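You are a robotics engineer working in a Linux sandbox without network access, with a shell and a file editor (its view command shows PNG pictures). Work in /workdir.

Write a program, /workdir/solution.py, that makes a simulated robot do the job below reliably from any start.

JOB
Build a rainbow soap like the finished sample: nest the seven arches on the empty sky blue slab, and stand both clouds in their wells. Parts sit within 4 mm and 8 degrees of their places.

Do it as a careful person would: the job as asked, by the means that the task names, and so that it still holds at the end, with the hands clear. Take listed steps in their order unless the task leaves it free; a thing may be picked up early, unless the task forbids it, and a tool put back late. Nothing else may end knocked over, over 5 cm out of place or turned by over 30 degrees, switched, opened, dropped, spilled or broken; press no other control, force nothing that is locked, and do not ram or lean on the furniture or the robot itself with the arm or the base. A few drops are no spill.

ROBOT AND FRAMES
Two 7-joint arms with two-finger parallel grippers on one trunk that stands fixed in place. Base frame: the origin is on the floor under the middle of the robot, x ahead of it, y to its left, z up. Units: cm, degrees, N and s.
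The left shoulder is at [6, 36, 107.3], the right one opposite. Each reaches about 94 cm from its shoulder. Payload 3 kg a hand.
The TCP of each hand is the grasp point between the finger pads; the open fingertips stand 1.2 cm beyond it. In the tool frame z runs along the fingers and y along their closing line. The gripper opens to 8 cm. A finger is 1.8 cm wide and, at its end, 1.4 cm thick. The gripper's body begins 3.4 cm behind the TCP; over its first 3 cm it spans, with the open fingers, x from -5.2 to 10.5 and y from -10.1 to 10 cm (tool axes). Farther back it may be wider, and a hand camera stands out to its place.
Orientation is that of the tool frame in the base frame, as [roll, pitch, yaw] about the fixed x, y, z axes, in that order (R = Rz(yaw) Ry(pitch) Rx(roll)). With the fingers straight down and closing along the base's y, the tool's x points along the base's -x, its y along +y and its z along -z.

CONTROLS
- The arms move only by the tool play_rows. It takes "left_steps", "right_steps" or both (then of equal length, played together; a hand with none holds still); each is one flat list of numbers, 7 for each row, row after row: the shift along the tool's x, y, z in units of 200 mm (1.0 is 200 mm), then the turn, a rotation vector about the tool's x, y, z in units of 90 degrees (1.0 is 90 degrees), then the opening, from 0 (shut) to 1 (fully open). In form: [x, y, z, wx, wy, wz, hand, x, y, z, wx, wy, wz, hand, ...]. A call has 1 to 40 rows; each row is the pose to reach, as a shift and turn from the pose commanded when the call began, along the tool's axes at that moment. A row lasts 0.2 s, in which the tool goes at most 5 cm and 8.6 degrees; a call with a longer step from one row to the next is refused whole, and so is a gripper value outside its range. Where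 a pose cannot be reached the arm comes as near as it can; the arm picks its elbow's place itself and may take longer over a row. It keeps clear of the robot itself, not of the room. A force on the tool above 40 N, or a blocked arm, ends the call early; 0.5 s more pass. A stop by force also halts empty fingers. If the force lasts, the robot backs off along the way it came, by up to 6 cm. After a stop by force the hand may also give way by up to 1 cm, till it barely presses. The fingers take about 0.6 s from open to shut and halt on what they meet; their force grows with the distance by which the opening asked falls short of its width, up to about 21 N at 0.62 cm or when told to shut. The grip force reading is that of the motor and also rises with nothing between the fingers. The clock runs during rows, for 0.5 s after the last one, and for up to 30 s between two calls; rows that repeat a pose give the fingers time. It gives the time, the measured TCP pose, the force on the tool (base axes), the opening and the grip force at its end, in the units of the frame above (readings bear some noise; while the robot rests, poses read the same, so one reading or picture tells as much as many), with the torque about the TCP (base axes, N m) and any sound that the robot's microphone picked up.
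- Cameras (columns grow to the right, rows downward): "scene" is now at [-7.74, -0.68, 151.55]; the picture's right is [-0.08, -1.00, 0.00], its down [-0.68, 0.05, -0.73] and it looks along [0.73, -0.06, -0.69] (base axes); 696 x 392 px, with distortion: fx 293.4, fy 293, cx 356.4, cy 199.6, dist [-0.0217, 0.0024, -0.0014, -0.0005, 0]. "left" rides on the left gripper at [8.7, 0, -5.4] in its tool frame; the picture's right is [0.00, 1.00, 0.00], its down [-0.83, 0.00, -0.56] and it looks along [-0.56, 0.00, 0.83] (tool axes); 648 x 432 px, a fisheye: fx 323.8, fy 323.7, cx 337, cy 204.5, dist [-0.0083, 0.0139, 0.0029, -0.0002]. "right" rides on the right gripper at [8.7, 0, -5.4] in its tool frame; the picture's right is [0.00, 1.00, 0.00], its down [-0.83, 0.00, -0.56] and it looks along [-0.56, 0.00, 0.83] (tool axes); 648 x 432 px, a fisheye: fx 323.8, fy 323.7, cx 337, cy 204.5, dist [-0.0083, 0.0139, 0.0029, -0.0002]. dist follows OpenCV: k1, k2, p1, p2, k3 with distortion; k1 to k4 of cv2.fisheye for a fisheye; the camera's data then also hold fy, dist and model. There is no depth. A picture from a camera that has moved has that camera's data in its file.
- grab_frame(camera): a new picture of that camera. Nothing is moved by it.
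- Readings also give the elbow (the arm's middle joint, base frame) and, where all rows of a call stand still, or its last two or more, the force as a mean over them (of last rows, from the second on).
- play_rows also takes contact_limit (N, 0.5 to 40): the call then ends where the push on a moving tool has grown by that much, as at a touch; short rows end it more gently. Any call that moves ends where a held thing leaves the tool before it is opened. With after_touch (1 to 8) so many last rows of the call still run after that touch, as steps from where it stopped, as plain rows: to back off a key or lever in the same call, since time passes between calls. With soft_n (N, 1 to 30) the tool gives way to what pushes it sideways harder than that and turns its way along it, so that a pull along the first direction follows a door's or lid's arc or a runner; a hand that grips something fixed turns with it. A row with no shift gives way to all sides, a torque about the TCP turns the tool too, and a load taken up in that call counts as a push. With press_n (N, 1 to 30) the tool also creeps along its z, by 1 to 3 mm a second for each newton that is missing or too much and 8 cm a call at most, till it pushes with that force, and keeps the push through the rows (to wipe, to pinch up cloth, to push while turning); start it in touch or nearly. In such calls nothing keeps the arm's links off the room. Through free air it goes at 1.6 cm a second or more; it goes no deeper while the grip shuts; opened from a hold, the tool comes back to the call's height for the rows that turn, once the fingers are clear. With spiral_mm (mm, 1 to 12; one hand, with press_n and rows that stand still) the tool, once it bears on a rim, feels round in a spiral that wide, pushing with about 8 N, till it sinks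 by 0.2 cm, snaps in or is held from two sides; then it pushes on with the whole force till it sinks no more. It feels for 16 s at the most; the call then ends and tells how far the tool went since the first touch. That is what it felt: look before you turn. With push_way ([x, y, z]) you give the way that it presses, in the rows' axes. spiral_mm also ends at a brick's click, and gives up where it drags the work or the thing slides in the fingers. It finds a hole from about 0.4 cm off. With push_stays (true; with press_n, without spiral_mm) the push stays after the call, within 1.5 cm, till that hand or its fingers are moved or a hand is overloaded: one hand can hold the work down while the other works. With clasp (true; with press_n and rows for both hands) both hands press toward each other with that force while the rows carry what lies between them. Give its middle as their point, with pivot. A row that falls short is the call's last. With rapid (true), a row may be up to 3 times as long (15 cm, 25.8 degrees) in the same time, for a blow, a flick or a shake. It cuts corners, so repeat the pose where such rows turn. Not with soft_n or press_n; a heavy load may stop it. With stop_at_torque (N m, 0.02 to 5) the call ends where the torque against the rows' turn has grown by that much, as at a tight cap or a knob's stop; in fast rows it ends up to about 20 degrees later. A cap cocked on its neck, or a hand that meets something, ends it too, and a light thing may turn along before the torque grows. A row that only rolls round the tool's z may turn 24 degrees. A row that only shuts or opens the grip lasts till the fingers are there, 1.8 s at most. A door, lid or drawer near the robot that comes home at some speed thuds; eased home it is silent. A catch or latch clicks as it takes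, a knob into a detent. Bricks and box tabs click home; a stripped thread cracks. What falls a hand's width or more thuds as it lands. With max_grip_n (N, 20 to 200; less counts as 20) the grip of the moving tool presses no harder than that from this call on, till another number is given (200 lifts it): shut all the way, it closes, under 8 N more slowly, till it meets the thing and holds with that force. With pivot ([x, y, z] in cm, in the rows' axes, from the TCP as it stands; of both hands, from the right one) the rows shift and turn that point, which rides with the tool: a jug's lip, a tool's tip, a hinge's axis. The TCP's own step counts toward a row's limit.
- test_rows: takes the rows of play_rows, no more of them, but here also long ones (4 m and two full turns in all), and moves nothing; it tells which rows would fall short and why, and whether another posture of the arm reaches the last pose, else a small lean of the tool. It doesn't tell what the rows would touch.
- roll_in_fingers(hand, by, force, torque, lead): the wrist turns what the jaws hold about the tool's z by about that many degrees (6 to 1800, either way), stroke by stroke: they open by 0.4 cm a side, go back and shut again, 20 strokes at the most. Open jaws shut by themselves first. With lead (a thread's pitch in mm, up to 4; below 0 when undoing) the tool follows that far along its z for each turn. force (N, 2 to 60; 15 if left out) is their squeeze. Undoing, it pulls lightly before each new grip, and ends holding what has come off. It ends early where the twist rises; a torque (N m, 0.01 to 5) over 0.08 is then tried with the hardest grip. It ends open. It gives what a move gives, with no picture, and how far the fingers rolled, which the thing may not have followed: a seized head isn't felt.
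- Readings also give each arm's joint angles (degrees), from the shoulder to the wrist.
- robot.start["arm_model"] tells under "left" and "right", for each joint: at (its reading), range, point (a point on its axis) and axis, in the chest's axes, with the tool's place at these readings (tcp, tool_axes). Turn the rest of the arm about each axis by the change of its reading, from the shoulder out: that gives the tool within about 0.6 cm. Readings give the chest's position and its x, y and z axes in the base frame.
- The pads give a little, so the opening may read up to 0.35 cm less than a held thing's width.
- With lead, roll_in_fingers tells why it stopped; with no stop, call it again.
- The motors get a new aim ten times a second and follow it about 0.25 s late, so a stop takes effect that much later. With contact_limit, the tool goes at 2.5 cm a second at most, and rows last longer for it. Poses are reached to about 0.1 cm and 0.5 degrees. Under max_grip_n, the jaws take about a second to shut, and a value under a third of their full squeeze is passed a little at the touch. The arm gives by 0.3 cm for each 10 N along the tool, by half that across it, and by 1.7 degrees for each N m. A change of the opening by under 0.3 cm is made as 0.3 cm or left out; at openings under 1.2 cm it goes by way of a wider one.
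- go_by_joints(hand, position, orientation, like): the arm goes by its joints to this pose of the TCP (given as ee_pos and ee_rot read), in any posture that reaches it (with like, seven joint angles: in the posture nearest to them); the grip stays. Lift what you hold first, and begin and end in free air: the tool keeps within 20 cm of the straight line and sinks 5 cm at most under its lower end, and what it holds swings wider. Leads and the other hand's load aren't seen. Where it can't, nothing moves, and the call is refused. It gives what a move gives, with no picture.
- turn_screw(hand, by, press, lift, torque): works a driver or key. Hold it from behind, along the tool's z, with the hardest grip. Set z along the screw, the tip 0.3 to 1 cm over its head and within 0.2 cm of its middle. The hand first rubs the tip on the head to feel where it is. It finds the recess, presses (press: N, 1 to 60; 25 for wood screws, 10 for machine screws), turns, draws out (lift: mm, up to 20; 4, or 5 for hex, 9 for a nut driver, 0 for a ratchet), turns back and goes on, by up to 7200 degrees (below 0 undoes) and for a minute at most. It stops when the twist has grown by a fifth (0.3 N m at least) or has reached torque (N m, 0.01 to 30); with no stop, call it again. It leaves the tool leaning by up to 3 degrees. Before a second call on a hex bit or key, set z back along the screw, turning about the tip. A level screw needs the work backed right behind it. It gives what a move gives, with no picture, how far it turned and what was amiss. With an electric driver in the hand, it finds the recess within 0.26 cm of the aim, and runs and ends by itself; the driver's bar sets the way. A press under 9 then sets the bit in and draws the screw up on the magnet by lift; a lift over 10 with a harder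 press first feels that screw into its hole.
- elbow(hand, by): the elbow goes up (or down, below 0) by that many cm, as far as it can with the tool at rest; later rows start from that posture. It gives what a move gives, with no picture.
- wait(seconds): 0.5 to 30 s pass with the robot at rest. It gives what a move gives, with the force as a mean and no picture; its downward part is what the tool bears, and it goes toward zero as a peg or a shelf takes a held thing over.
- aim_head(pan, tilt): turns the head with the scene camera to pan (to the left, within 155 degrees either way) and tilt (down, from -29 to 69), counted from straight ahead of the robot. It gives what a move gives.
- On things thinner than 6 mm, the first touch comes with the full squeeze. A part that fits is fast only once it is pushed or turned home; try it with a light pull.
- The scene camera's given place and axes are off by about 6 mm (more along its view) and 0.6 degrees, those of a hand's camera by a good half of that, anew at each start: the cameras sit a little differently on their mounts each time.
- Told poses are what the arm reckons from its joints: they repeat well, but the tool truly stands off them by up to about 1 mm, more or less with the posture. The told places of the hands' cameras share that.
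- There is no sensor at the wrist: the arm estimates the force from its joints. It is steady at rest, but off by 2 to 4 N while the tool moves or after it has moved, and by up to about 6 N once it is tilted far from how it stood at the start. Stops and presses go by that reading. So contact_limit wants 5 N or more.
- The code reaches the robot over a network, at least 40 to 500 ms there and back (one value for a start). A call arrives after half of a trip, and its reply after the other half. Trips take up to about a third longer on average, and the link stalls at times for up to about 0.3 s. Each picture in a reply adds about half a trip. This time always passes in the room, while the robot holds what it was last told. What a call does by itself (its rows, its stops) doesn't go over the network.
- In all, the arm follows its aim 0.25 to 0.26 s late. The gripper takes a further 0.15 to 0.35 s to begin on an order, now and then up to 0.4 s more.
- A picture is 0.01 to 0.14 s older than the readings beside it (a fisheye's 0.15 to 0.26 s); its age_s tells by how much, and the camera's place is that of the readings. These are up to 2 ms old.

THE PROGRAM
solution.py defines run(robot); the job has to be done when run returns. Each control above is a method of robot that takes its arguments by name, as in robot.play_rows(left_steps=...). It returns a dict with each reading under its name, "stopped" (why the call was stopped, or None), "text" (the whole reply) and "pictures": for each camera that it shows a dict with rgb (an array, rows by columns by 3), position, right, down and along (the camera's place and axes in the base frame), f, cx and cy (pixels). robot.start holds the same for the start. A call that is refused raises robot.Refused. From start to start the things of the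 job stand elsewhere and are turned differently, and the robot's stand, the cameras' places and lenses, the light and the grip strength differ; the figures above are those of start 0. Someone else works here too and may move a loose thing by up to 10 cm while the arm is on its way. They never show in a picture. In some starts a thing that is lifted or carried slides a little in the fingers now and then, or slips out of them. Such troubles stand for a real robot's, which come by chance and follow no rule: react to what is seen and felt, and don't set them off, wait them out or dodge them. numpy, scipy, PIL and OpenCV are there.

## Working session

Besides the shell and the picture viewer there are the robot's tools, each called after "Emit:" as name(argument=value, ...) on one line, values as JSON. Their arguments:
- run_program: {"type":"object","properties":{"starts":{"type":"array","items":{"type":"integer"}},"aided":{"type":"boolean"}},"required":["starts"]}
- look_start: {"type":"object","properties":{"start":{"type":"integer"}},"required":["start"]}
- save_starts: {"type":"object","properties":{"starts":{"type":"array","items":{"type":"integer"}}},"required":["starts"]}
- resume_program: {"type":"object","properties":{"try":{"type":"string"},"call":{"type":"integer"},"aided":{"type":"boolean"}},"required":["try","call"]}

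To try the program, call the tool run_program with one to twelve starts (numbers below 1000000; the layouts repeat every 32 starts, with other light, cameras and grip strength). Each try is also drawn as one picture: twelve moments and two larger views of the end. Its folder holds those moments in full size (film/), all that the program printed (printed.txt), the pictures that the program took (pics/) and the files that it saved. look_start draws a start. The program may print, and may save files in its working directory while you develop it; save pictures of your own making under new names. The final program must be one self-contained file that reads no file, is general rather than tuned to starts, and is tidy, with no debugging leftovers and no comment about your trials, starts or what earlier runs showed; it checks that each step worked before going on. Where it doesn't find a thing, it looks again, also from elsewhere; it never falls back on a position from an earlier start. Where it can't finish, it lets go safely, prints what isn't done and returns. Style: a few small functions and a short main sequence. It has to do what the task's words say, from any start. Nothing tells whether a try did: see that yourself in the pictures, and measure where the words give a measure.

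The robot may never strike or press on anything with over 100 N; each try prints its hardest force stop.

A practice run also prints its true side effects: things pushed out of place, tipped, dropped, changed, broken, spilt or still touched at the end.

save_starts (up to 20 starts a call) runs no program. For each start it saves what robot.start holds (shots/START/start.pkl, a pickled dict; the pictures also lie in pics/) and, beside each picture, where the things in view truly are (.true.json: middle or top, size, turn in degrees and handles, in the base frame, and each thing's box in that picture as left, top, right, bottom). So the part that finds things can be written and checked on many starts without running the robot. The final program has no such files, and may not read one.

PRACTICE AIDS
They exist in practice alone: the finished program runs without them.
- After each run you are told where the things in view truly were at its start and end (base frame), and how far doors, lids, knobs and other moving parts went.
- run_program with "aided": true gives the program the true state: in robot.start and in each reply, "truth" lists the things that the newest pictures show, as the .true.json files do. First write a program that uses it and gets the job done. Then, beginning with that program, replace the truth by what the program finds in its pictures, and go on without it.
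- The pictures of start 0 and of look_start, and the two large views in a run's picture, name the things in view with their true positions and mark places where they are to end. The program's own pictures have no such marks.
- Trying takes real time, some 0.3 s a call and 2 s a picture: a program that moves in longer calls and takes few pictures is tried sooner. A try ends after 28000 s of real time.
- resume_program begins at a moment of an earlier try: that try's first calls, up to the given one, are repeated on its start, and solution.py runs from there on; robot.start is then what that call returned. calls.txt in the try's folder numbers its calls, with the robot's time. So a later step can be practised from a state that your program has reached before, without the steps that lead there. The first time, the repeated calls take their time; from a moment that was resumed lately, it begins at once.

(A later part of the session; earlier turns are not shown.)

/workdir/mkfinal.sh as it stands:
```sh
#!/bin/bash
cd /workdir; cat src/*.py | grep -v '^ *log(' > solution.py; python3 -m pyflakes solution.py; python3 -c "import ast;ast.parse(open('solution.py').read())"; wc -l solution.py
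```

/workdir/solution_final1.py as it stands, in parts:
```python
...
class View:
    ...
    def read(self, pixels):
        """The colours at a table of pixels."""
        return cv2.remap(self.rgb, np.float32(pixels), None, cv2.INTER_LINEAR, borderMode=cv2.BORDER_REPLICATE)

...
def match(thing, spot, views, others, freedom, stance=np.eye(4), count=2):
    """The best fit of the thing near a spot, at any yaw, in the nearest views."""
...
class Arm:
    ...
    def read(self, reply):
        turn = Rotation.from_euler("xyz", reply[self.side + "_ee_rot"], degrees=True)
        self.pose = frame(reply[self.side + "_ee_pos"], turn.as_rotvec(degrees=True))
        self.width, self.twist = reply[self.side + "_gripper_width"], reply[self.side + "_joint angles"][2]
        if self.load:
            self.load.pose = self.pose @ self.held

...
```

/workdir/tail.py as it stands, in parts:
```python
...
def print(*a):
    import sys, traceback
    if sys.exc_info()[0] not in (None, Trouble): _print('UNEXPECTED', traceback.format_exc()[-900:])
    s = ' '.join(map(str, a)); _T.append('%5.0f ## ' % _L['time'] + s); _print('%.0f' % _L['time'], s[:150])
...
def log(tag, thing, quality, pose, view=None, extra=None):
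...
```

Emit:
run_program(starts=[98,101,102,103,104,105,106,107,108,109], aided=true)

```text
start 98: the program ran to its end; ended at 379 s after 185 calls; force stops 0; side effects: none; picture: runs/042_start98/film.png
truly, at the start (base frame, cm): sky blue soap slab middle [79.3, -10.3, 77.1], turned -78.0 degrees; purple soap arch middle [81.2, -26.3, 76.7], turned 68.0 degrees; blue soap arch middle [71.9, 1.4, 77.0], turned -86.0 degrees; teal soap arch middle [72.9, -26.8, 77.4], turned 159.0 degrees; green soap arch middle [64.3, -0.3, 77.7], turned -90.0 degrees; yellow soap arch middle [65.1, -28.7, 78.0], turned -111.0 degrees; orange soap arch middle [63.6, -13.9, 78.4], turned 104.0 degrees; red soap arch middle [65.4, 12.8, 78.7], turned -121.0 degrees; soap cloud middle [59.7, -3.1, 77.3], turned 73.0 degrees; soap cloud middle [71.0, -18.3, 77.3], turned -58.0 degrees; sample sign middle [73.0, 11.5, 77.1], turned -90.0 degrees; finished rainbow soap middle [79.2, 9.5, 79.4], turned -90.0 degrees; soap base cube middle [88.9, -21.0, 77.8], turned 5.0 degrees; soap base cube middle [90.0, -16.1, 77.8], turned -28.0 degrees; soap base cube middle [92.9, -20.3, 77.8], turned 33.0 degrees
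truly, at the end (base frame, cm): sky blue soap slab middle [77.9, -10.9, 77.1], turned -77.0 degrees; purple soap arch middle [79.1, -10.6, 78.1], turned 102.0 degrees; blue soap arch middle [79.1, -10.6, 78.4], turned -78.0 degrees; teal soap arch middle [79.1, -10.6, 78.8], turned 103.0 degrees; green soap arch middle [79.2, -10.6, 79.1], turned 103.0 degrees; yellow soap arch middle [79.1, -10.6, 79.4], turned -77.0 degrees; orange soap arch middle [79.2, -10.6, 79.8], turned -77.0 degrees; red soap arch middle [79.1, -10.7, 80.1], turned 103.0 degrees; soap cloud middle [75.1, -7.8, 78.7], turned -77.0 degrees; soap cloud middle [76.7, -15.0, 78.7], turned -77.0 degrees
379 cpu 47 elbow 111.3 [15, -32, -19, 145, -11, 66, 4, 6, -31, -11, 145, -6, 65, -1]

start 101: the program ran to its end; ended at 569 s after 255 calls; force stops 0; side effects: none; picture: runs/042_start101/film.png
truly, at the start (base frame, cm): sky blue soap slab middle [79.2, -8.5, 77.1], turned -85.0 degrees; purple soap arch middle [81.1, -20.6, 76.7], turned -106.0 degrees; blue soap arch middle [72.2, 3.3, 77.0], turned -111.0 degrees; teal soap arch middle [72.5, -25.4, 77.4], turned 127.0 degrees; green soap arch middle [63.4, 3.7, 77.7], turned -94.0 degrees; yellow soap arch middle [65.0, -26.5, 78.0], turned -98.0 degrees; orange soap arch middle [64.5, -14.6, 78.4], turned 84.0 degrees; red soap arch middle [62.5, 15.8, 78.7], turned -93.0 degrees; soap cloud middle [72.3, -18.6, 77.3], turned -14.0 degrees; soap cloud middle [65.8, -3.5, 77.3], turned 61.0 degrees; sample sign middle [69.3, 13.4, 77.1], turned -92.0 degrees; finished rainbow soap middle [80.3, 10.5, 79.4], turned -92.0 degrees
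truly, at the end (base frame, cm): sky blue soap slab middle [78.2, -8.9, 77.1], turned -84.0 degrees; purple soap arch middle [79.4, -8.8, 78.1], turned -84.0 degrees; blue soap arch middle [79.4, -8.8, 78.4], turned -84.0 degrees; teal soap arch middle [79.4, -8.9, 78.8], turned 95.0 degrees; green soap arch middle [79.4, -8.8, 79.1], turned -85.0 degrees; yellow soap arch middle [79.4, -8.8, 79.4], turned -85.0 degrees; orange soap arch middle [79.4, -8.8, 79.8], turned 96.0 degrees; red soap arch middle [79.5, -8.9, 80.1], turned -84.0 degrees; soap cloud middle [75.8, -5.5, 78.7], turned -85.0 degrees; soap cloud middle [76.5, -12.8, 78.7], turned 96.0 degrees
80 Trouble: the purple arch is not where it was.
264    STOP stopped in row 13 (right hand): the held thing left the tool; the commanded [-1.30 -0.50 -1.30]
264 Trouble: the yellow arch slipped out of the fingers.
379    STOP stopped in row 8 (right hand): the held thing left the tool; the commanded  [0.10 0.20 0.10]
379 Trouble: the red arch slipped out of the fingers.
569 cpu 115 elbow 110.0 [15, -32, -19, 145, -11, 66, 3, 2, -31, -7, 146, -4, 65, -2]

start 102: the program ran to its end; ended at 831 s after 344 calls; force stops 0; side effects: none; picture: runs/042_start102/film.png
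truly, at the start (base frame, cm): sky blue soap slab middle [78.5, -4.0, 77.1], turned 91.0 degrees; purple soap arch middle [68.5, -0.5, 76.7], turned -161.0 degrees; blue soap arch middle [72.5, 6.8, 77.0], turned -78.0 degrees; teal soap arch middle [74.5, -17.8, 77.4], turned 165.0 degrees; green soap arch middle [63.8, 6.7, 77.7], turned 10.0 degrees; yellow soap arch middle [64.3, -16.8, 78.0], turned -119.0 degrees; orange soap arch middle [63.0, -5.3, 78.4], turned -93.0 degrees; red soap arch middle [66.1, 22.8, 78.7], turned -84.0 degrees; soap cloud middle [69.9, -6.4, 77.3], turned -80.0 degrees; soap cloud middle [80.7, -19.3, 77.3], turned 64.0 degrees; sample sign middle [72.1, 17.5, 77.1], turned -93.0 degrees; finished rainbow soap middle [79.5, 17.9, 79.4], turned -88.0 degrees; soap base cube middle [88.9, -16.0, 77.8], turned 5.0 degrees; soap base cube middle [90.0, -11.1, 77.8], turned -28.0 degrees; soap base cube middle [92.9, -15.3, 77.8], turned 33.0 degrees
truly, at the end (base frame, cm): sky blue soap slab middle [65.9, -9.3, 77.1], turned 89.0 degrees; blue soap arch middle [64.7, -9.3, 78.4], turned -91.0 degrees; teal soap arch middle [64.7, -9.2, 78.8], turned 89.0 degrees; green soap arch middle [64.7, -9.2, 79.1], turned 90.0 degrees; yellow soap arch middle [64.7, -9.3, 79.4], turned -90.0 degrees; orange soap arch middle [64.7, -9.2, 79.8], turned -91.0 degrees; red soap arch middle [64.7, -9.2, 80.1], turned -91.0 degrees; soap cloud middle [68.0, -13.0, 78.7], turned 90.0 degrees; soap cloud middle [68.1, -5.6, 78.7], turned -91.0 degrees
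548    STOP stopped in row 7 (left hand): the held thing left the tool; the commanded p [1.70 1.80 0.30]
548 Trouble: the orange arch slipped out of the fingers.
831 cpu 234 elbow 112.21 [-9, -31, 2, 146, 2, 65, -7, 2, -31, -7, 146, -4, 65, -2]

start 103: the program ran to its end; ended at 535 s after 257 calls; force stops 0; side effects: none; picture: runs/042_start103/film.png
truly, at the start (base frame, cm): sky blue soap slab middle [83.5, -14.5, 77.1], turned -96.0 degrees; purple soap arch middle [75.6, -19.7, 76.7], turned 59.0 degrees; blue soap arch middle [75.9, -2.4, 77.0], turned -88.0 degrees; teal soap arch middle [79.3, -29.6, 77.4], turned 83.0 degrees; green soap arch middle [69.2, -5.6, 77.7], turned -102.0 degrees; yellow soap arch middle [70.4, -33.0, 78.0], turned -134.0 degrees; orange soap arch middle [67.3, -16.4, 78.4], turned -87.0 degrees; red soap arch middle [74.6, 21.1, 78.7], turned 145.0 degrees; soap cloud middle [70.4, 12.3, 77.3], turned 174.0 degrees; soap cloud middle [84.9, -33.4, 77.3], turned -129.0 degrees; sample sign middle [73.4, 6.2, 77.1], turned -91.0 degrees; finished rainbow soap middle [85.2, 6.2, 79.4], turned -90.0 degrees
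truly, at the end (base frame, cm): sky blue soap slab middle [80.8, -14.8, 77.1], turned -96.0 degrees; blue soap arch middle [82.0, -15.0, 78.4], turned -96.0 degrees; teal soap arch middle [82.0, -14.9, 78.8], turned 84.0 degrees; green soap arch middle [82.0, -14.9, 79.1], turned -97.0 degrees; yellow soap arch middle [82.1, -14.9, 79.4], turned -96.0 degrees; orange soap arch middle [82.1, -15.0, 79.8], turned -96.0 degrees; red soap arch middle [82.1, -15.0, 80.1], turned -96.0 degrees; soap cloud middle [79.1, -11.0, 78.7], turned 83.0 degrees; soap cloud middle [78.3, -18.3, 78.7], turned -96.0 degrees
190    STOP stopped in row 4 (right hand): the held thing left the tool; the commanded  [1.10 -2.20 -0.40]
190 Trouble: the blue arch slipped out of the fingers.
415    TEXT right hand out of reach, approached as far as the arm can: row 15 (row 15: the arm is stretched; short by 1.2 cm and 9.0 degrees)
448    TEXT right hand out of reach, approached as far as the arm can: row 9 (row 9: the arm is stretched; short by 0.5 cm and 3.0 degrees)
535 cpu 64 elbow 105.59 [13, -32, -17, 145, -9, 66, 2, -4, -30, -1, 146, -1, 65, -6]

start 104: the program ran to its end; ended at 550 s after 234 calls; force stops 0; side effects: none; picture: runs/042_start104/film.png
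truly, at the start (base frame, cm): sky blue soap slab middle [78.6, -10.2, 77.1], turned -180.0 degrees; purple soap arch middle [68.7, -22.4, 76.7], turned 47.0 degrees; blue soap arch middle [66.1, -4.3, 77.0], turned -105.0 degrees; teal soap arch middle [69.6, -30.6, 77.4], turned -133.0 degrees; green soap arch middle [61.1, 3.0, 77.7], turned 170.0 degrees; yellow soap arch middle [58.5, -30.5, 78.0], turned -83.0 degrees; orange soap arch middle [58.1, -16.9, 78.4], turned -101.0 degrees; red soap arch middle [63.6, 19.6, 78.7], turned -20.0 degrees; soap cloud middle [75.3, -20.5, 77.3], turned -121.0 degrees; soap cloud middle [67.6, -16.2, 77.3], turned 41.0 degrees; sample sign middle [68.0, 6.5, 77.1], turned -90.0 degrees; finished rainbow soap middle [75.1, 6.6, 79.4], turned -92.0 degrees; soap base cube middle [83.9, -26.0, 77.8], turned 5.0 degrees; soap base cube middle [85.0, -21.1, 77.8], turned -28.0 degrees
truly, at the end (base frame, cm): sky blue soap slab middle [73.5, -12.2, 77.1], turned 178.0 degrees; purple soap arch middle [73.5, -13.4, 78.1], turned -2.0 degrees; blue soap arch middle [73.5, -13.4, 78.4], turned -2.0 degrees; teal soap arch middle [73.5, -13.4, 78.8], turned 178.0 degrees; green soap arch middle [73.6, -13.4, 79.1], turned 178.0 degrees; yellow soap arch middle [73.5, -13.4, 79.4], turned 178.0 degrees; orange soap arch middle [73.5, -13.4, 79.8], turned 178.0 degrees; red soap arch middle [73.5, -13.4, 80.1], turned -2.0 degrees; soap cloud middle [69.9, -10.0, 78.7], turned -1.0 degrees; soap cloud middle [77.3, -10.3, 78.7], turned -2.0 degrees
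113 Trouble: the orange arch has been moved.
550 cpu 86 elbow 113.1 [12, -32, -16, 145, -9, 66, 2, -2, -30, -3, 146, -2, 65, -4]

start 105: the program ran to its end; ended at 474 s after 228 calls; force stops 0; side effects: none; picture: runs/042_start105/film.png
truly, at the start (base frame, cm): sky blue soap slab middle [74.1, -9.6, 77.1], turned -147.0 degrees; purple soap arch middle [65.3, -16.4, 76.7], turned 28.0 degrees; blue soap arch middle [77.3, 3.0, 77.0], turned -30.0 degrees; teal soap arch middle [59.9, -22.6, 77.4], turned -70.0 degrees; green soap arch middle [77.5, 14.6, 77.7], turned -38.0 degrees; yellow soap arch middle [49.7, -11.4, 78.0], turned -126.0 degrees; orange soap arch middle [59.4, -3.3, 78.4], turned -117.0 degrees; red soap arch middle [94.5, 22.0, 78.7], turned -22.0 degrees; soap cloud middle [68.6, 2.7, 77.3], turned -156.0 degrees; soap cloud middle [64.3, -6.8, 77.3], turned -144.0 degrees; soap base cube middle [72.8, -24.7, 77.8], turned -40.0 degrees; soap base cube middle [76.1, -27.0, 77.8], turned -12.0 degrees; soap base cube middle [77.0, -22.0, 77.8], turned -73.0 degrees; sample sign middle [83.0, 10.4, 77.1], turned -134.0 degrees; soap cube tub middle [78.8, -26.5, 78.2], turned -42.0 degrees; soap base cube middle [80.5, -27.0, 77.8], turned -33.0 degrees
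truly, at the end (base frame, cm): sky blue soap slab middle [71.3, -9.5, 77.1], turned -148.0 degrees; purple soap arch middle [72.0, -10.5, 78.1], turned 32.0 degrees; blue soap arch middle [72.0, -10.5, 78.4], turned 32.0 degrees; teal soap arch middle [72.0, -10.5, 78.8], turned -148.0 degrees; green soap arch middle [72.0, -10.5, 79.1], turned 32.0 degrees; yellow soap arch middle [72.0, -10.5, 79.4], turned -148.0 degrees; orange soap arch middle [72.0, -10.5, 79.8], turned -148.0 degrees; red soap arch middle [72.0, -10.5, 80.1], turned 32.0 degrees; soap cloud middle [67.1, -9.6, 78.7], turned -148.0 degrees; soap cloud middle [73.3, -5.7, 78.7], turned -148.0 degrees
308 Trouble: the red arch needs another grip.
474 cpu 56 elbow 109.19 [11, -32, -15, 145, -9, 66, 2, -18, -31, 10, 145, 6, 65, -11]

start 106: the program ran to its end; ended at 512 s after 248 calls; force stops 0; side effects: none; picture: runs/042_start106/film.png
truly, at the start (base frame, cm): sky blue soap slab middle [73.9, -10.5, 77.1], turned -101.0 degrees; purple soap arch middle [65.5, -13.1, 76.7], turned 7.0 degrees; blue soap arch middle [66.1, 2.2, 77.0], turned -95.0 degrees; teal soap arch middle [65.9, -26.1, 77.4], turned -158.0 degrees; green soap arch middle [58.8, 1.7, 77.7], turned -85.0 degrees; yellow soap arch middle [58.6, -28.2, 78.0], turned -79.0 degrees; orange soap arch middle [57.4, -11.1, 78.4], turned -55.0 degrees; red soap arch middle [57.8, 14.7, 78.7], turned -92.0 degrees; soap cloud middle [72.8, 22.5, 77.3], turned 35.0 degrees; soap cloud middle [74.1, -21.3, 77.3], turned -16.0 degrees; sample sign middle [64.3, 15.2, 77.1], turned -111.0 degrees; soap base cube middle [83.9, -21.0, 77.8], turned 5.0 degrees; finished rainbow soap middle [74.2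, 9.5, 79.4], turned -90.0 degrees; soap base cube middle [85.0, -16.1, 77.8], turned -28.0 degrees; soap base cube middle [87.9, -20.3, 77.8], turned 33.0 degrees; soap cube tub middle [89.5, -18.0, 78.2], turned 3.0 degrees
truly, at the end (base frame, cm): sky blue soap slab middle [72.4, -10.4, 77.1], turned -100.0 degrees; purple soap arch middle [73.7, -10.6, 78.1], turned 80.0 degrees; blue soap arch middle [73.7, -10.6, 78.4], turned -100.0 degrees; teal soap arch middle [73.7, -10.7, 78.8], turned -100.0 degrees; green soap arch middle [73.7, -10.6, 79.1], turned -100.0 degrees; yellow soap arch middle [73.7, -10.6, 79.4], turned -100.0 degrees; orange soap arch middle [73.7, -10.6, 79.8], turned -100.0 degrees; red soap arch middle [73.7, -10.5, 80.1], turned -100.0 degrees; soap cloud middle [70.9, -6.4, 78.7], turned 80.0 degrees; soap cloud middle [69.7, -13.7, 78.7], turned -100.0 degrees
78    STOP stopped in row 11 (right hand): the force on the tool changed by as much as [1.00 0.20 1.10]
78 Trouble: the right hand was stopped on its way.
229    STOP stopped in row 6 (right hand): the held thing left the tool; the commanded  [0.80 1.50 0.50]
229 Trouble: the teal arch slipped out of the fingers.
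512 cpu 94 elbow 116.5 [7, -31, -12, 145, -6, 65, 0, -1, -30, -5, 145, -3, 65, -3]

start 107: the program ran to its end; ended at 365 s after 185 calls; force stops 0; side effects: none; picture: runs/042_start107/film.png
truly, at the start (base frame, cm): sky blue soap slab middle [75.3, -2.1, 77.1], turned -88.0 degrees; purple soap arch middle [76.3, -13.3, 76.7], turned -9.0 degrees; blue soap arch middle [65.1, 13.9, 77.0], turned -104.0 degrees; teal soap arch middle [66.0, -18.8, 77.4], turned -88.0 degrees; green soap arch middle [57.7, 4.3, 77.7], turned -83.0 degrees; yellow soap arch middle [57.9, -10.7, 78.0], turned 169.0 degrees; orange soap arch middle [62.5, -3.7, 78.4], turned -11.0 degrees; red soap arch middle [59.3, 25.2, 78.7], turned -68.0 degrees; soap cloud middle [63.2, 5.6, 77.3], turned -109.0 degrees; soap cloud middle [58.9, 15.8, 77.3], turned 95.0 degrees; sample sign middle [68.0, 21.5, 77.1], turned -90.0 degrees; finished rainbow soap middle [75.0, 15.4, 79.4], turned -88.0 degrees; pouring jug middle [92.5, 37.0, 83.2], turned -155.0 degrees; soap base cube middle [83.9, -11.0, 77.8], turned 5.0 degrees
truly, at the end (base frame, cm): sky blue soap slab middle [74.3, -2.0, 77.1], turned -87.0 degrees; purple soap arch middle [75.5, -1.9, 78.1], turned 93.0 degrees; blue soap arch middle [75.5, -1.9, 78.4], turned -87.0 degrees; teal soap arch middle [75.5, -1.9, 78.8], turned -87.0 degrees; green soap arch middle [75.5, -2.0, 79.1], turned -87.0 degrees; yellow soap arch middle [75.5, -2.0, 79.4], turned -87.0 degrees; orange soap arch middle [75.5, -1.9, 79.8], turned 93.0 degrees; red soap arch middle [75.5, -1.9, 80.1], turned -87.0 degrees; soap cloud middle [72.3, -5.8, 78.7], turned -87.0 degrees; soap cloud middle [72.0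, 1.5, 78.7], turned 93.0 degrees; sample sign middle [68.0, 21.5, 77.1], turned -90.0 degrees
365 cpu 48 elbow 112.48 [12, -32, -16, 145, -9, 66, 2, -8, -31, 2, 146, 1, 65, -7]

start 108: the program ran to its end; ended at 384 s after 178 calls; force stops 0; side effects: none; picture: runs/042_start108/film.png
truly, at the start (base frame, cm): sky blue soap slab middle [73.2, -7.4, 77.1], turned -83.0 degrees; purple soap arch middle [74.4, -20.4, 76.7], turned -102.0 degrees; blue soap arch middle [62.9, 1.1, 77.0], turned -152.0 degrees; teal soap arch middle [70.1, -29.0, 77.4], turned -103.0 degrees; green soap arch middle [56.3, -2.8, 77.7], turned 94.0 degrees; yellow soap arch middle [58.3, -26.6, 78.0], turned -97.0 degrees; orange soap arch middle [58.4, -15.3, 78.4], turned -50.0 degrees; red soap arch middle [60.0, 11.2, 78.7], turned -51.0 degrees; soap cloud middle [64.9, -6.5, 77.3], turned -89.0 degrees; soap cloud middle [67.1, -19.6, 77.3], turned -13.0 degrees; sample sign middle [68.0, 11.5, 77.1], turned -90.0 degrees; finished rainbow soap middle [74.2, 9.5, 79.4], turned -90.0 degrees; soap base cube middle [83.9, -21.0, 77.8], turned 5.0 degrees; soap base cube middle [85.0, -16.1, 77.8], turned -28.0 degrees; pouring jug middle [92.5, 27.0, 83.2], turned -155.0 degrees
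truly, at the end (base frame, cm): sky blue soap slab middle [71.9, -7.7, 77.1], turned -83.0 degrees; purple soap arch middle [73.1, -7.6, 78.1], turned -83.0 degrees; blue soap arch middle [73.2, -7.7, 78.4], turned -83.0 degrees; teal soap arch middle [73.2, -7.6, 78.8], turned -83.0 degrees; green soap arch middle [73.2, -7.6, 79.1], turned 97.0 degrees; yellow soap arch middle [73.2, -7.5, 79.4], turned -83.0 degrees; orange soap arch middle [73.2, -7.6, 79.8], turned -83.0 degrees; red soap arch middle [73.1, -7.6, 80.1], turned -83.0 degrees; soap cloud middle [69.4, -4.4, 78.7], turned -83.0 degrees; soap cloud middle [70.3, -11.6, 78.7], turned -83.0 degrees
384 cpu 50 elbow 118.41 [17, -33, -21, 145, -12, 66, 4, 5, -31, -10, 145, -5, 66, -1]

start 109: the program ran to its end; ended at 1273 s after 493 calls; force stops 0; side effects: none; picture: runs/042_start109/film.png
truly, at the start (base frame, cm): sky blue soap slab middle [85.2, -8.7, 77.1], turned -87.0 degrees; purple soap arch middle [84.5, -28.0, 76.7], turned 35.0 degrees; blue soap arch middle [76.2, 1.1, 77.0], turned -90.0 degrees; teal soap arch middle [76.6, -25.8, 77.4], turned -133.0 degrees; green soap arch middle [68.7, 4.0, 77.7], turned -52.0 degrees; yellow soap arch middle [70.0, -27.5, 78.0], turned -86.0 degrees; orange soap arch middle [67.4, -13.1, 78.4], turned -83.0 degrees; red soap arch middle [70.4, 21.0, 78.7], turned -78.0 degrees; soap cloud middle [77.4, -13.9, 77.3], turned -117.0 degrees; soap cloud middle [74.2, -7.5, 77.3], turned 131.0 degrees; sample sign middle [77.2, 10.1, 77.1], turned -101.0 degrees; finished rainbow soap middle [84.8, 7.2, 79.4], turned -90.0 degrees
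truly, at the end (base frame, cm): sky blue soap slab middle [78.4, -10.4, 77.1], turned -86.0 degrees; purple soap arch middle [79.6, -10.3, 78.1], turned 94.0 degrees; blue soap arch middle [79.6, -10.4, 78.4], turned 95.0 degrees; teal soap arch middle [79.6, -10.3, 78.8], turned -86.0 degrees; green soap arch middle [79.6, -10.3, 79.1], turned 94.0 degrees; yellow soap arch middle [79.6, -10.3, 79.4], turned -86.0 degrees; orange soap arch middle [79.6, -10.3, 79.8], turned 94.0 degrees; red soap arch middle [79.6, -10.3, 80.1], turned -86.0 degrees; soap cloud middle [76.0, -6.9, 78.7], turned 94.0 degrees; soap cloud middle [76.6, -14.2, 78.7], turned 94.0 degrees
123    STOP stopped in row 5 (right hand): the held thing left the tool; the commanded  [0.40 -0.10 -1.00]
123 Trouble: the cloud slipped out of the fingers.
227    STOP stopped in row 20 (left hand): the held thing left the tool; the commanded  [-2.90 0.00 1.90]
227 Trouble: the orange arch slipped out of the fingers.
343    STOP stopped in row 4 (right hand): the held thing left the tool; the commanded  [-0.30 0.40 0.40]
343 Trouble: the cloud slipped out of the fingers.
588    STOP stopped in row 5 (right hand): the held thing left the tool; the commanded  [0.70 0.30 0.10]
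588 Trouble: the green arch slipped out of the fingers.
683    STOP stopped in row 5 (right hand): the held thing left the tool; the commanded  [-0.60 0.30 -0.90]
683 Trouble: the green arch slipped out of the fingers.
1029    STOP stopped in row 6 (left hand): the held thing left the tool; the commanded p [0.80 0.40 1.50]
1029 Trouble: the cloud slipped out of the fingers.
1273 cpu 303 elbow 108.1 [22, -34, -25, 145, -15, 67, 7, 6, -31, -11, 145, -6, 65, -1]
```

```bash
cd /workdir && ls runs | tail -3 && sed -n 10,32p runs/042_start106/log.txt | cut -c1-190; echo; grep -n -B8 -A5 "out of reach" runs/042_start103/log.txt | cut -c1-190 | head -50
```

```text
042_start108
042_start109
042_start98
    4 search blue arch q0.87 [66.11 2.09 75.73] 84.9 err [0.01 -0.11 -0.24] -0.1 tilt 0 []
    4 search purple arch q0.93 [65.62 -13.07 75.73] 5.5 err [0.12 0.03 -0.27] -1.5 tilt 0 []
   48 inspect slab q0.97 [73.82 -10.62 76.05] -101.2 err [-0.08 -0.12 0.05] -0.2 tilt 0 left v3
   67 inspect slab q0.92 [73.79 -10.49 75.98] -101.2 err [-0.11 0.01 -0.02] -0.2 tilt 0 right v6
   67 routes purple arch q3.00 [(0.93, 'right', 0), (1.49, 'right', 8)]
   74 locate purple arch q0.67 [65.33 -13.13 76.02] 7.3 err [-0.17 -0.03 0.02] 0.3 tilt 0 v8
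   74 share orange arch q0.34 (0.74,) v8
   74 share yellow arch q0.61 (0.44,) v8
   74 share teal arch q0.63 (1.0,) v8
   78 ##    STOP stopped in row 11 (right hand): the force on the tool changed by as much as [1.00 0.20 1.10]
   78 ## Trouble: the right hand was stopped on its way.
   84 share orange arch q0.08 (1.89,) v9
  128 seek orange arch q0.92 [63.29 -17.08 76.02] 124.1 err [-0.11 0.02 -0.03] 0.1 tilt 0 (0.8,) v16
  128 routes purple arch q0.00 []
  128 shift purple arch q0.00 [65.00 -4.00 76.02] 90.0 err [-0.50 9.10 0.02] 83.0 tilt 0 (2.01, 'right', 22)
  142 locate purple arch q0.95 [65.34 -13.10 76.02] 6.6 err [-0.16 0.00 0.02] -0.4 tilt 0 v18
  146 locate purple arch q0.98 [65.34 -13.09 76.02] 6.6 err [-0.16 0.01 0.02] -0.4 tilt 0 v19
  150 taken purple arch q0.00 [65.33 -13.02 76.02] 6.6 err [-0.17 0.08 0.02] -0.4 tilt 0 ('right', 3.37)
  154 load purple arch q0.98 [65.02 -3.90 83.71] 89.7 err [-0.08 0.10 -0.09] -0.3 tilt 0 [-0.13 -0.00 0.08 -0.04 0.00 -0.07] v20
  163 routes purple arch q3.00 [(0.93, 'right', 0), (1.53, 'right', 8)]
  166 locate purple arch q1.00 [65.00 -4.02 76.02] 90.1 err [-0.10 -0.02 0.02] 0.1 tilt 0 v21
  170 locate purple arch q0.99 [65.02 -4.04 76.02] 89.8 err [-0.08 -0.04 0.02] -0.2 tilt 0 v22
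  174 taken purple arch q0.00 [65.03 -4.04 76.02] 89.5 err [-0.07 -0.04 0.02] -0.5 tilt 0 ('right', 3.37)

105-  368 share sample q0.66 (0.42,) v57
106-  370 locate red arch q0.91 [74.61 20.98 76.01] -34.5 err [0.01 -0.12 -0.01] 0.5 tilt 0 v58
107-  374 taken red arch q0.00 [74.61 20.98 76.01] -34.3 err [0.02 -0.12 -0.01] 0.7 tilt 0 ('left', 3.35)
108-  378 load red arch q0.79 [75.08 24.05 83.79] 45.1 err [-0.01 -0.06 0.07] 0.1 tilt 0 [-0.02 0.00 -0.04 0.05 -0.00 0.11] v59
109-  388 routes red arch q2.00 [(2.81, 'right', 38), (3.22, 'right', 38)]
110-  405 locate red arch q0.79 [74.91 24.23 76.01] -134.8 err [-0.09 0.13 -0.01] 0.2 tilt 0 v60
111-  407 locate red arch q0.75 [74.96 24.16 76.01] -134.8 err [-0.04 0.06 -0.01] 0.2 tilt 0 v61
112-  411 taken red arch q0.00 [74.98 24.14 76.01] -134.7 err [-0.02 0.04 -0.01] 0.3 tilt 0 ('right', 3.35)
113:  415 ##    TEXT right hand out of reach, approached as far as the arm can: row 15 (row 15: the arm is stretched; short by 1.2 cm and 9.0 degrees)
114-  428 load red arch q0.92 [82.42 -14.63 83.63] -96.1 err [0.01 0.06 -0.09] -0.1 tilt 0 [-0.02 0.00 0.06 0.23 -0.00 0.07] v62
115-  428 locate slab q0.50 [81.22 -14.67 76.01] -96.4 err [0.02 0.03 0.01] -0.4 tilt 0 v62
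116-  431 load red arch q0.84 [82.47 -14.68 79.57] -96.1 err [-0.03 0.01 -0.05] -0.1 tilt 0 [0.00 -0.00 0.00 0.07 0.00 0.07] v63
117-  431 locate slab q0.88 [81.21 -14.66 76.01] -96.3 err [0.01 0.04 0.01] -0.3 tilt 0 v63
118-  440 seated red arch q0.00 [82.28 -14.81 77.33] -96.0 [0.05 0.04 0.09 0.23 -0.00 -0.17]
119-  443 locate slab q0.86 [81.02 -14.62 76.01] -96.0 err [-0.08 0.08 0.01] 0.0 tilt 0 v64
120-  443 verify red arch q0.98 [82.27 -14.77 77.30] -96.0 err [-0.04 0.03 -0.12] 0.0 tilt 0 [0.02 0.07 -0.10 0.21 0.00 0.02] v64
121-  443 routes cloud q2.00 [(2.17, 'right', 8), (2.59, 'right', 15)]
122:  448 ##    TEXT right hand out of reach, approached as far as the arm can: row 9 (row 9: the arm is stretched; short by 0.5 cm and 3.0 degrees)
123-  459 locate cloud q1.00 [70.39 12.32 76.01] -6.3 err [-0.01 0.02 0.03] -0.3 tilt 0 v65
124-  462 locate cloud q1.00 [70.37 12.30 76.01] -6.2 err [-0.03 -0.00 0.03] -0.2 tilt 0 v66
125-  467 taken cloud q0.00 [70.35 12.30 76.01] -6.4 err [-0.05 0.00 0.03] -0.4 tilt 0 ('right', 3.94)
126-  471 load cloud q0.74 [79.22 -10.67 83.76] -95.8 err [-0.08 0.03 -0.01] 0.2 tilt 0 [-0.02 -0.00 -0.04 -0.08 0.16 -0.08] v67
127-  471 locate slab q0.97 [81.02 -14.62 76.01] -96.0 err [-0.08 0.08 0.01] 0.0 tilt 0 v67
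```

```bash
cd /workdir && python3 - <<'E'
import glob,re,collections
rows=[]
for f in sorted(glob.glob('runs/03[57]_*/log.txt')+glob.glob('runs/042_*/log.txt')):
    L=open(f).read().split('\n')
    for i,l in enumerate(L):
        m=re.match(r'\s*(\d+) share (.*) q([\d.]+) \(([\d.]+),\) v(\d+)',l)
        if m and float(m[4])>0.4 and float(m[3])<0.5:
            rows.append((float(m[3]),f[5:-8],m[1],m[2],m[4],m[5]))
rows.sort()
for r in rows: print(r)
E
```

```text
(0.0, '035_start52', '147', 'teal arch', '1.0', '13')
(0.08, '042_start106', '84', 'orange arch', '1.89', '9')
(0.14, '042_start104', '113', 'orange arch', '0.69', '11')
(0.28, '042_start107', '87', 'sample', '0.48', '10')
(0.33, '042_start107', '142', 'sample', '0.45', '20')
(0.34, '042_start106', '74', 'orange arch', '0.74', '8')
(0.35, '035_start41', '173', 'red arch', '4.6', '21')
(0.36, '035_start41', '161', 'red arch', '1.72', '21')
(0.36, '035_start41', '166', 'red arch', '3.21', '21')
(0.37, '037_start51', '79', 'yellow arch', '0.47', '8')
(0.37, '042_start102', '475', 'sample', '0.45', '50')
(0.37, '042_start109', '427', 'teal arch', '0.5', '47')
(0.39, '042_start109', '215', 'yellow arch', '1.0', '22')
(0.43, '037_start43', '89', 'sample', '0.45', '10')
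(0.44, '042_start104', '332', 'red arch', '0.62', '41')
(0.45, '042_start105', '209', 'sample', '0.77', '28')
(0.48, '037_start53', '165', 'blue arch', '0.76', '14')
(0.48, '042_start105', '425', 'sample', '0.8', '59')
```

```bash
cd /workdir && ./mkfinal.sh 2>/dev/null; cmp solution.py solution_final1.py && echo same; grep -n "^ *log(\|truth\|_pickle\|open(" solution.py; md5sum solution.py
```

```text
1303 solution.py
same
73389b009d2282efc0f7cb9dd5eaba53  solution.py
```

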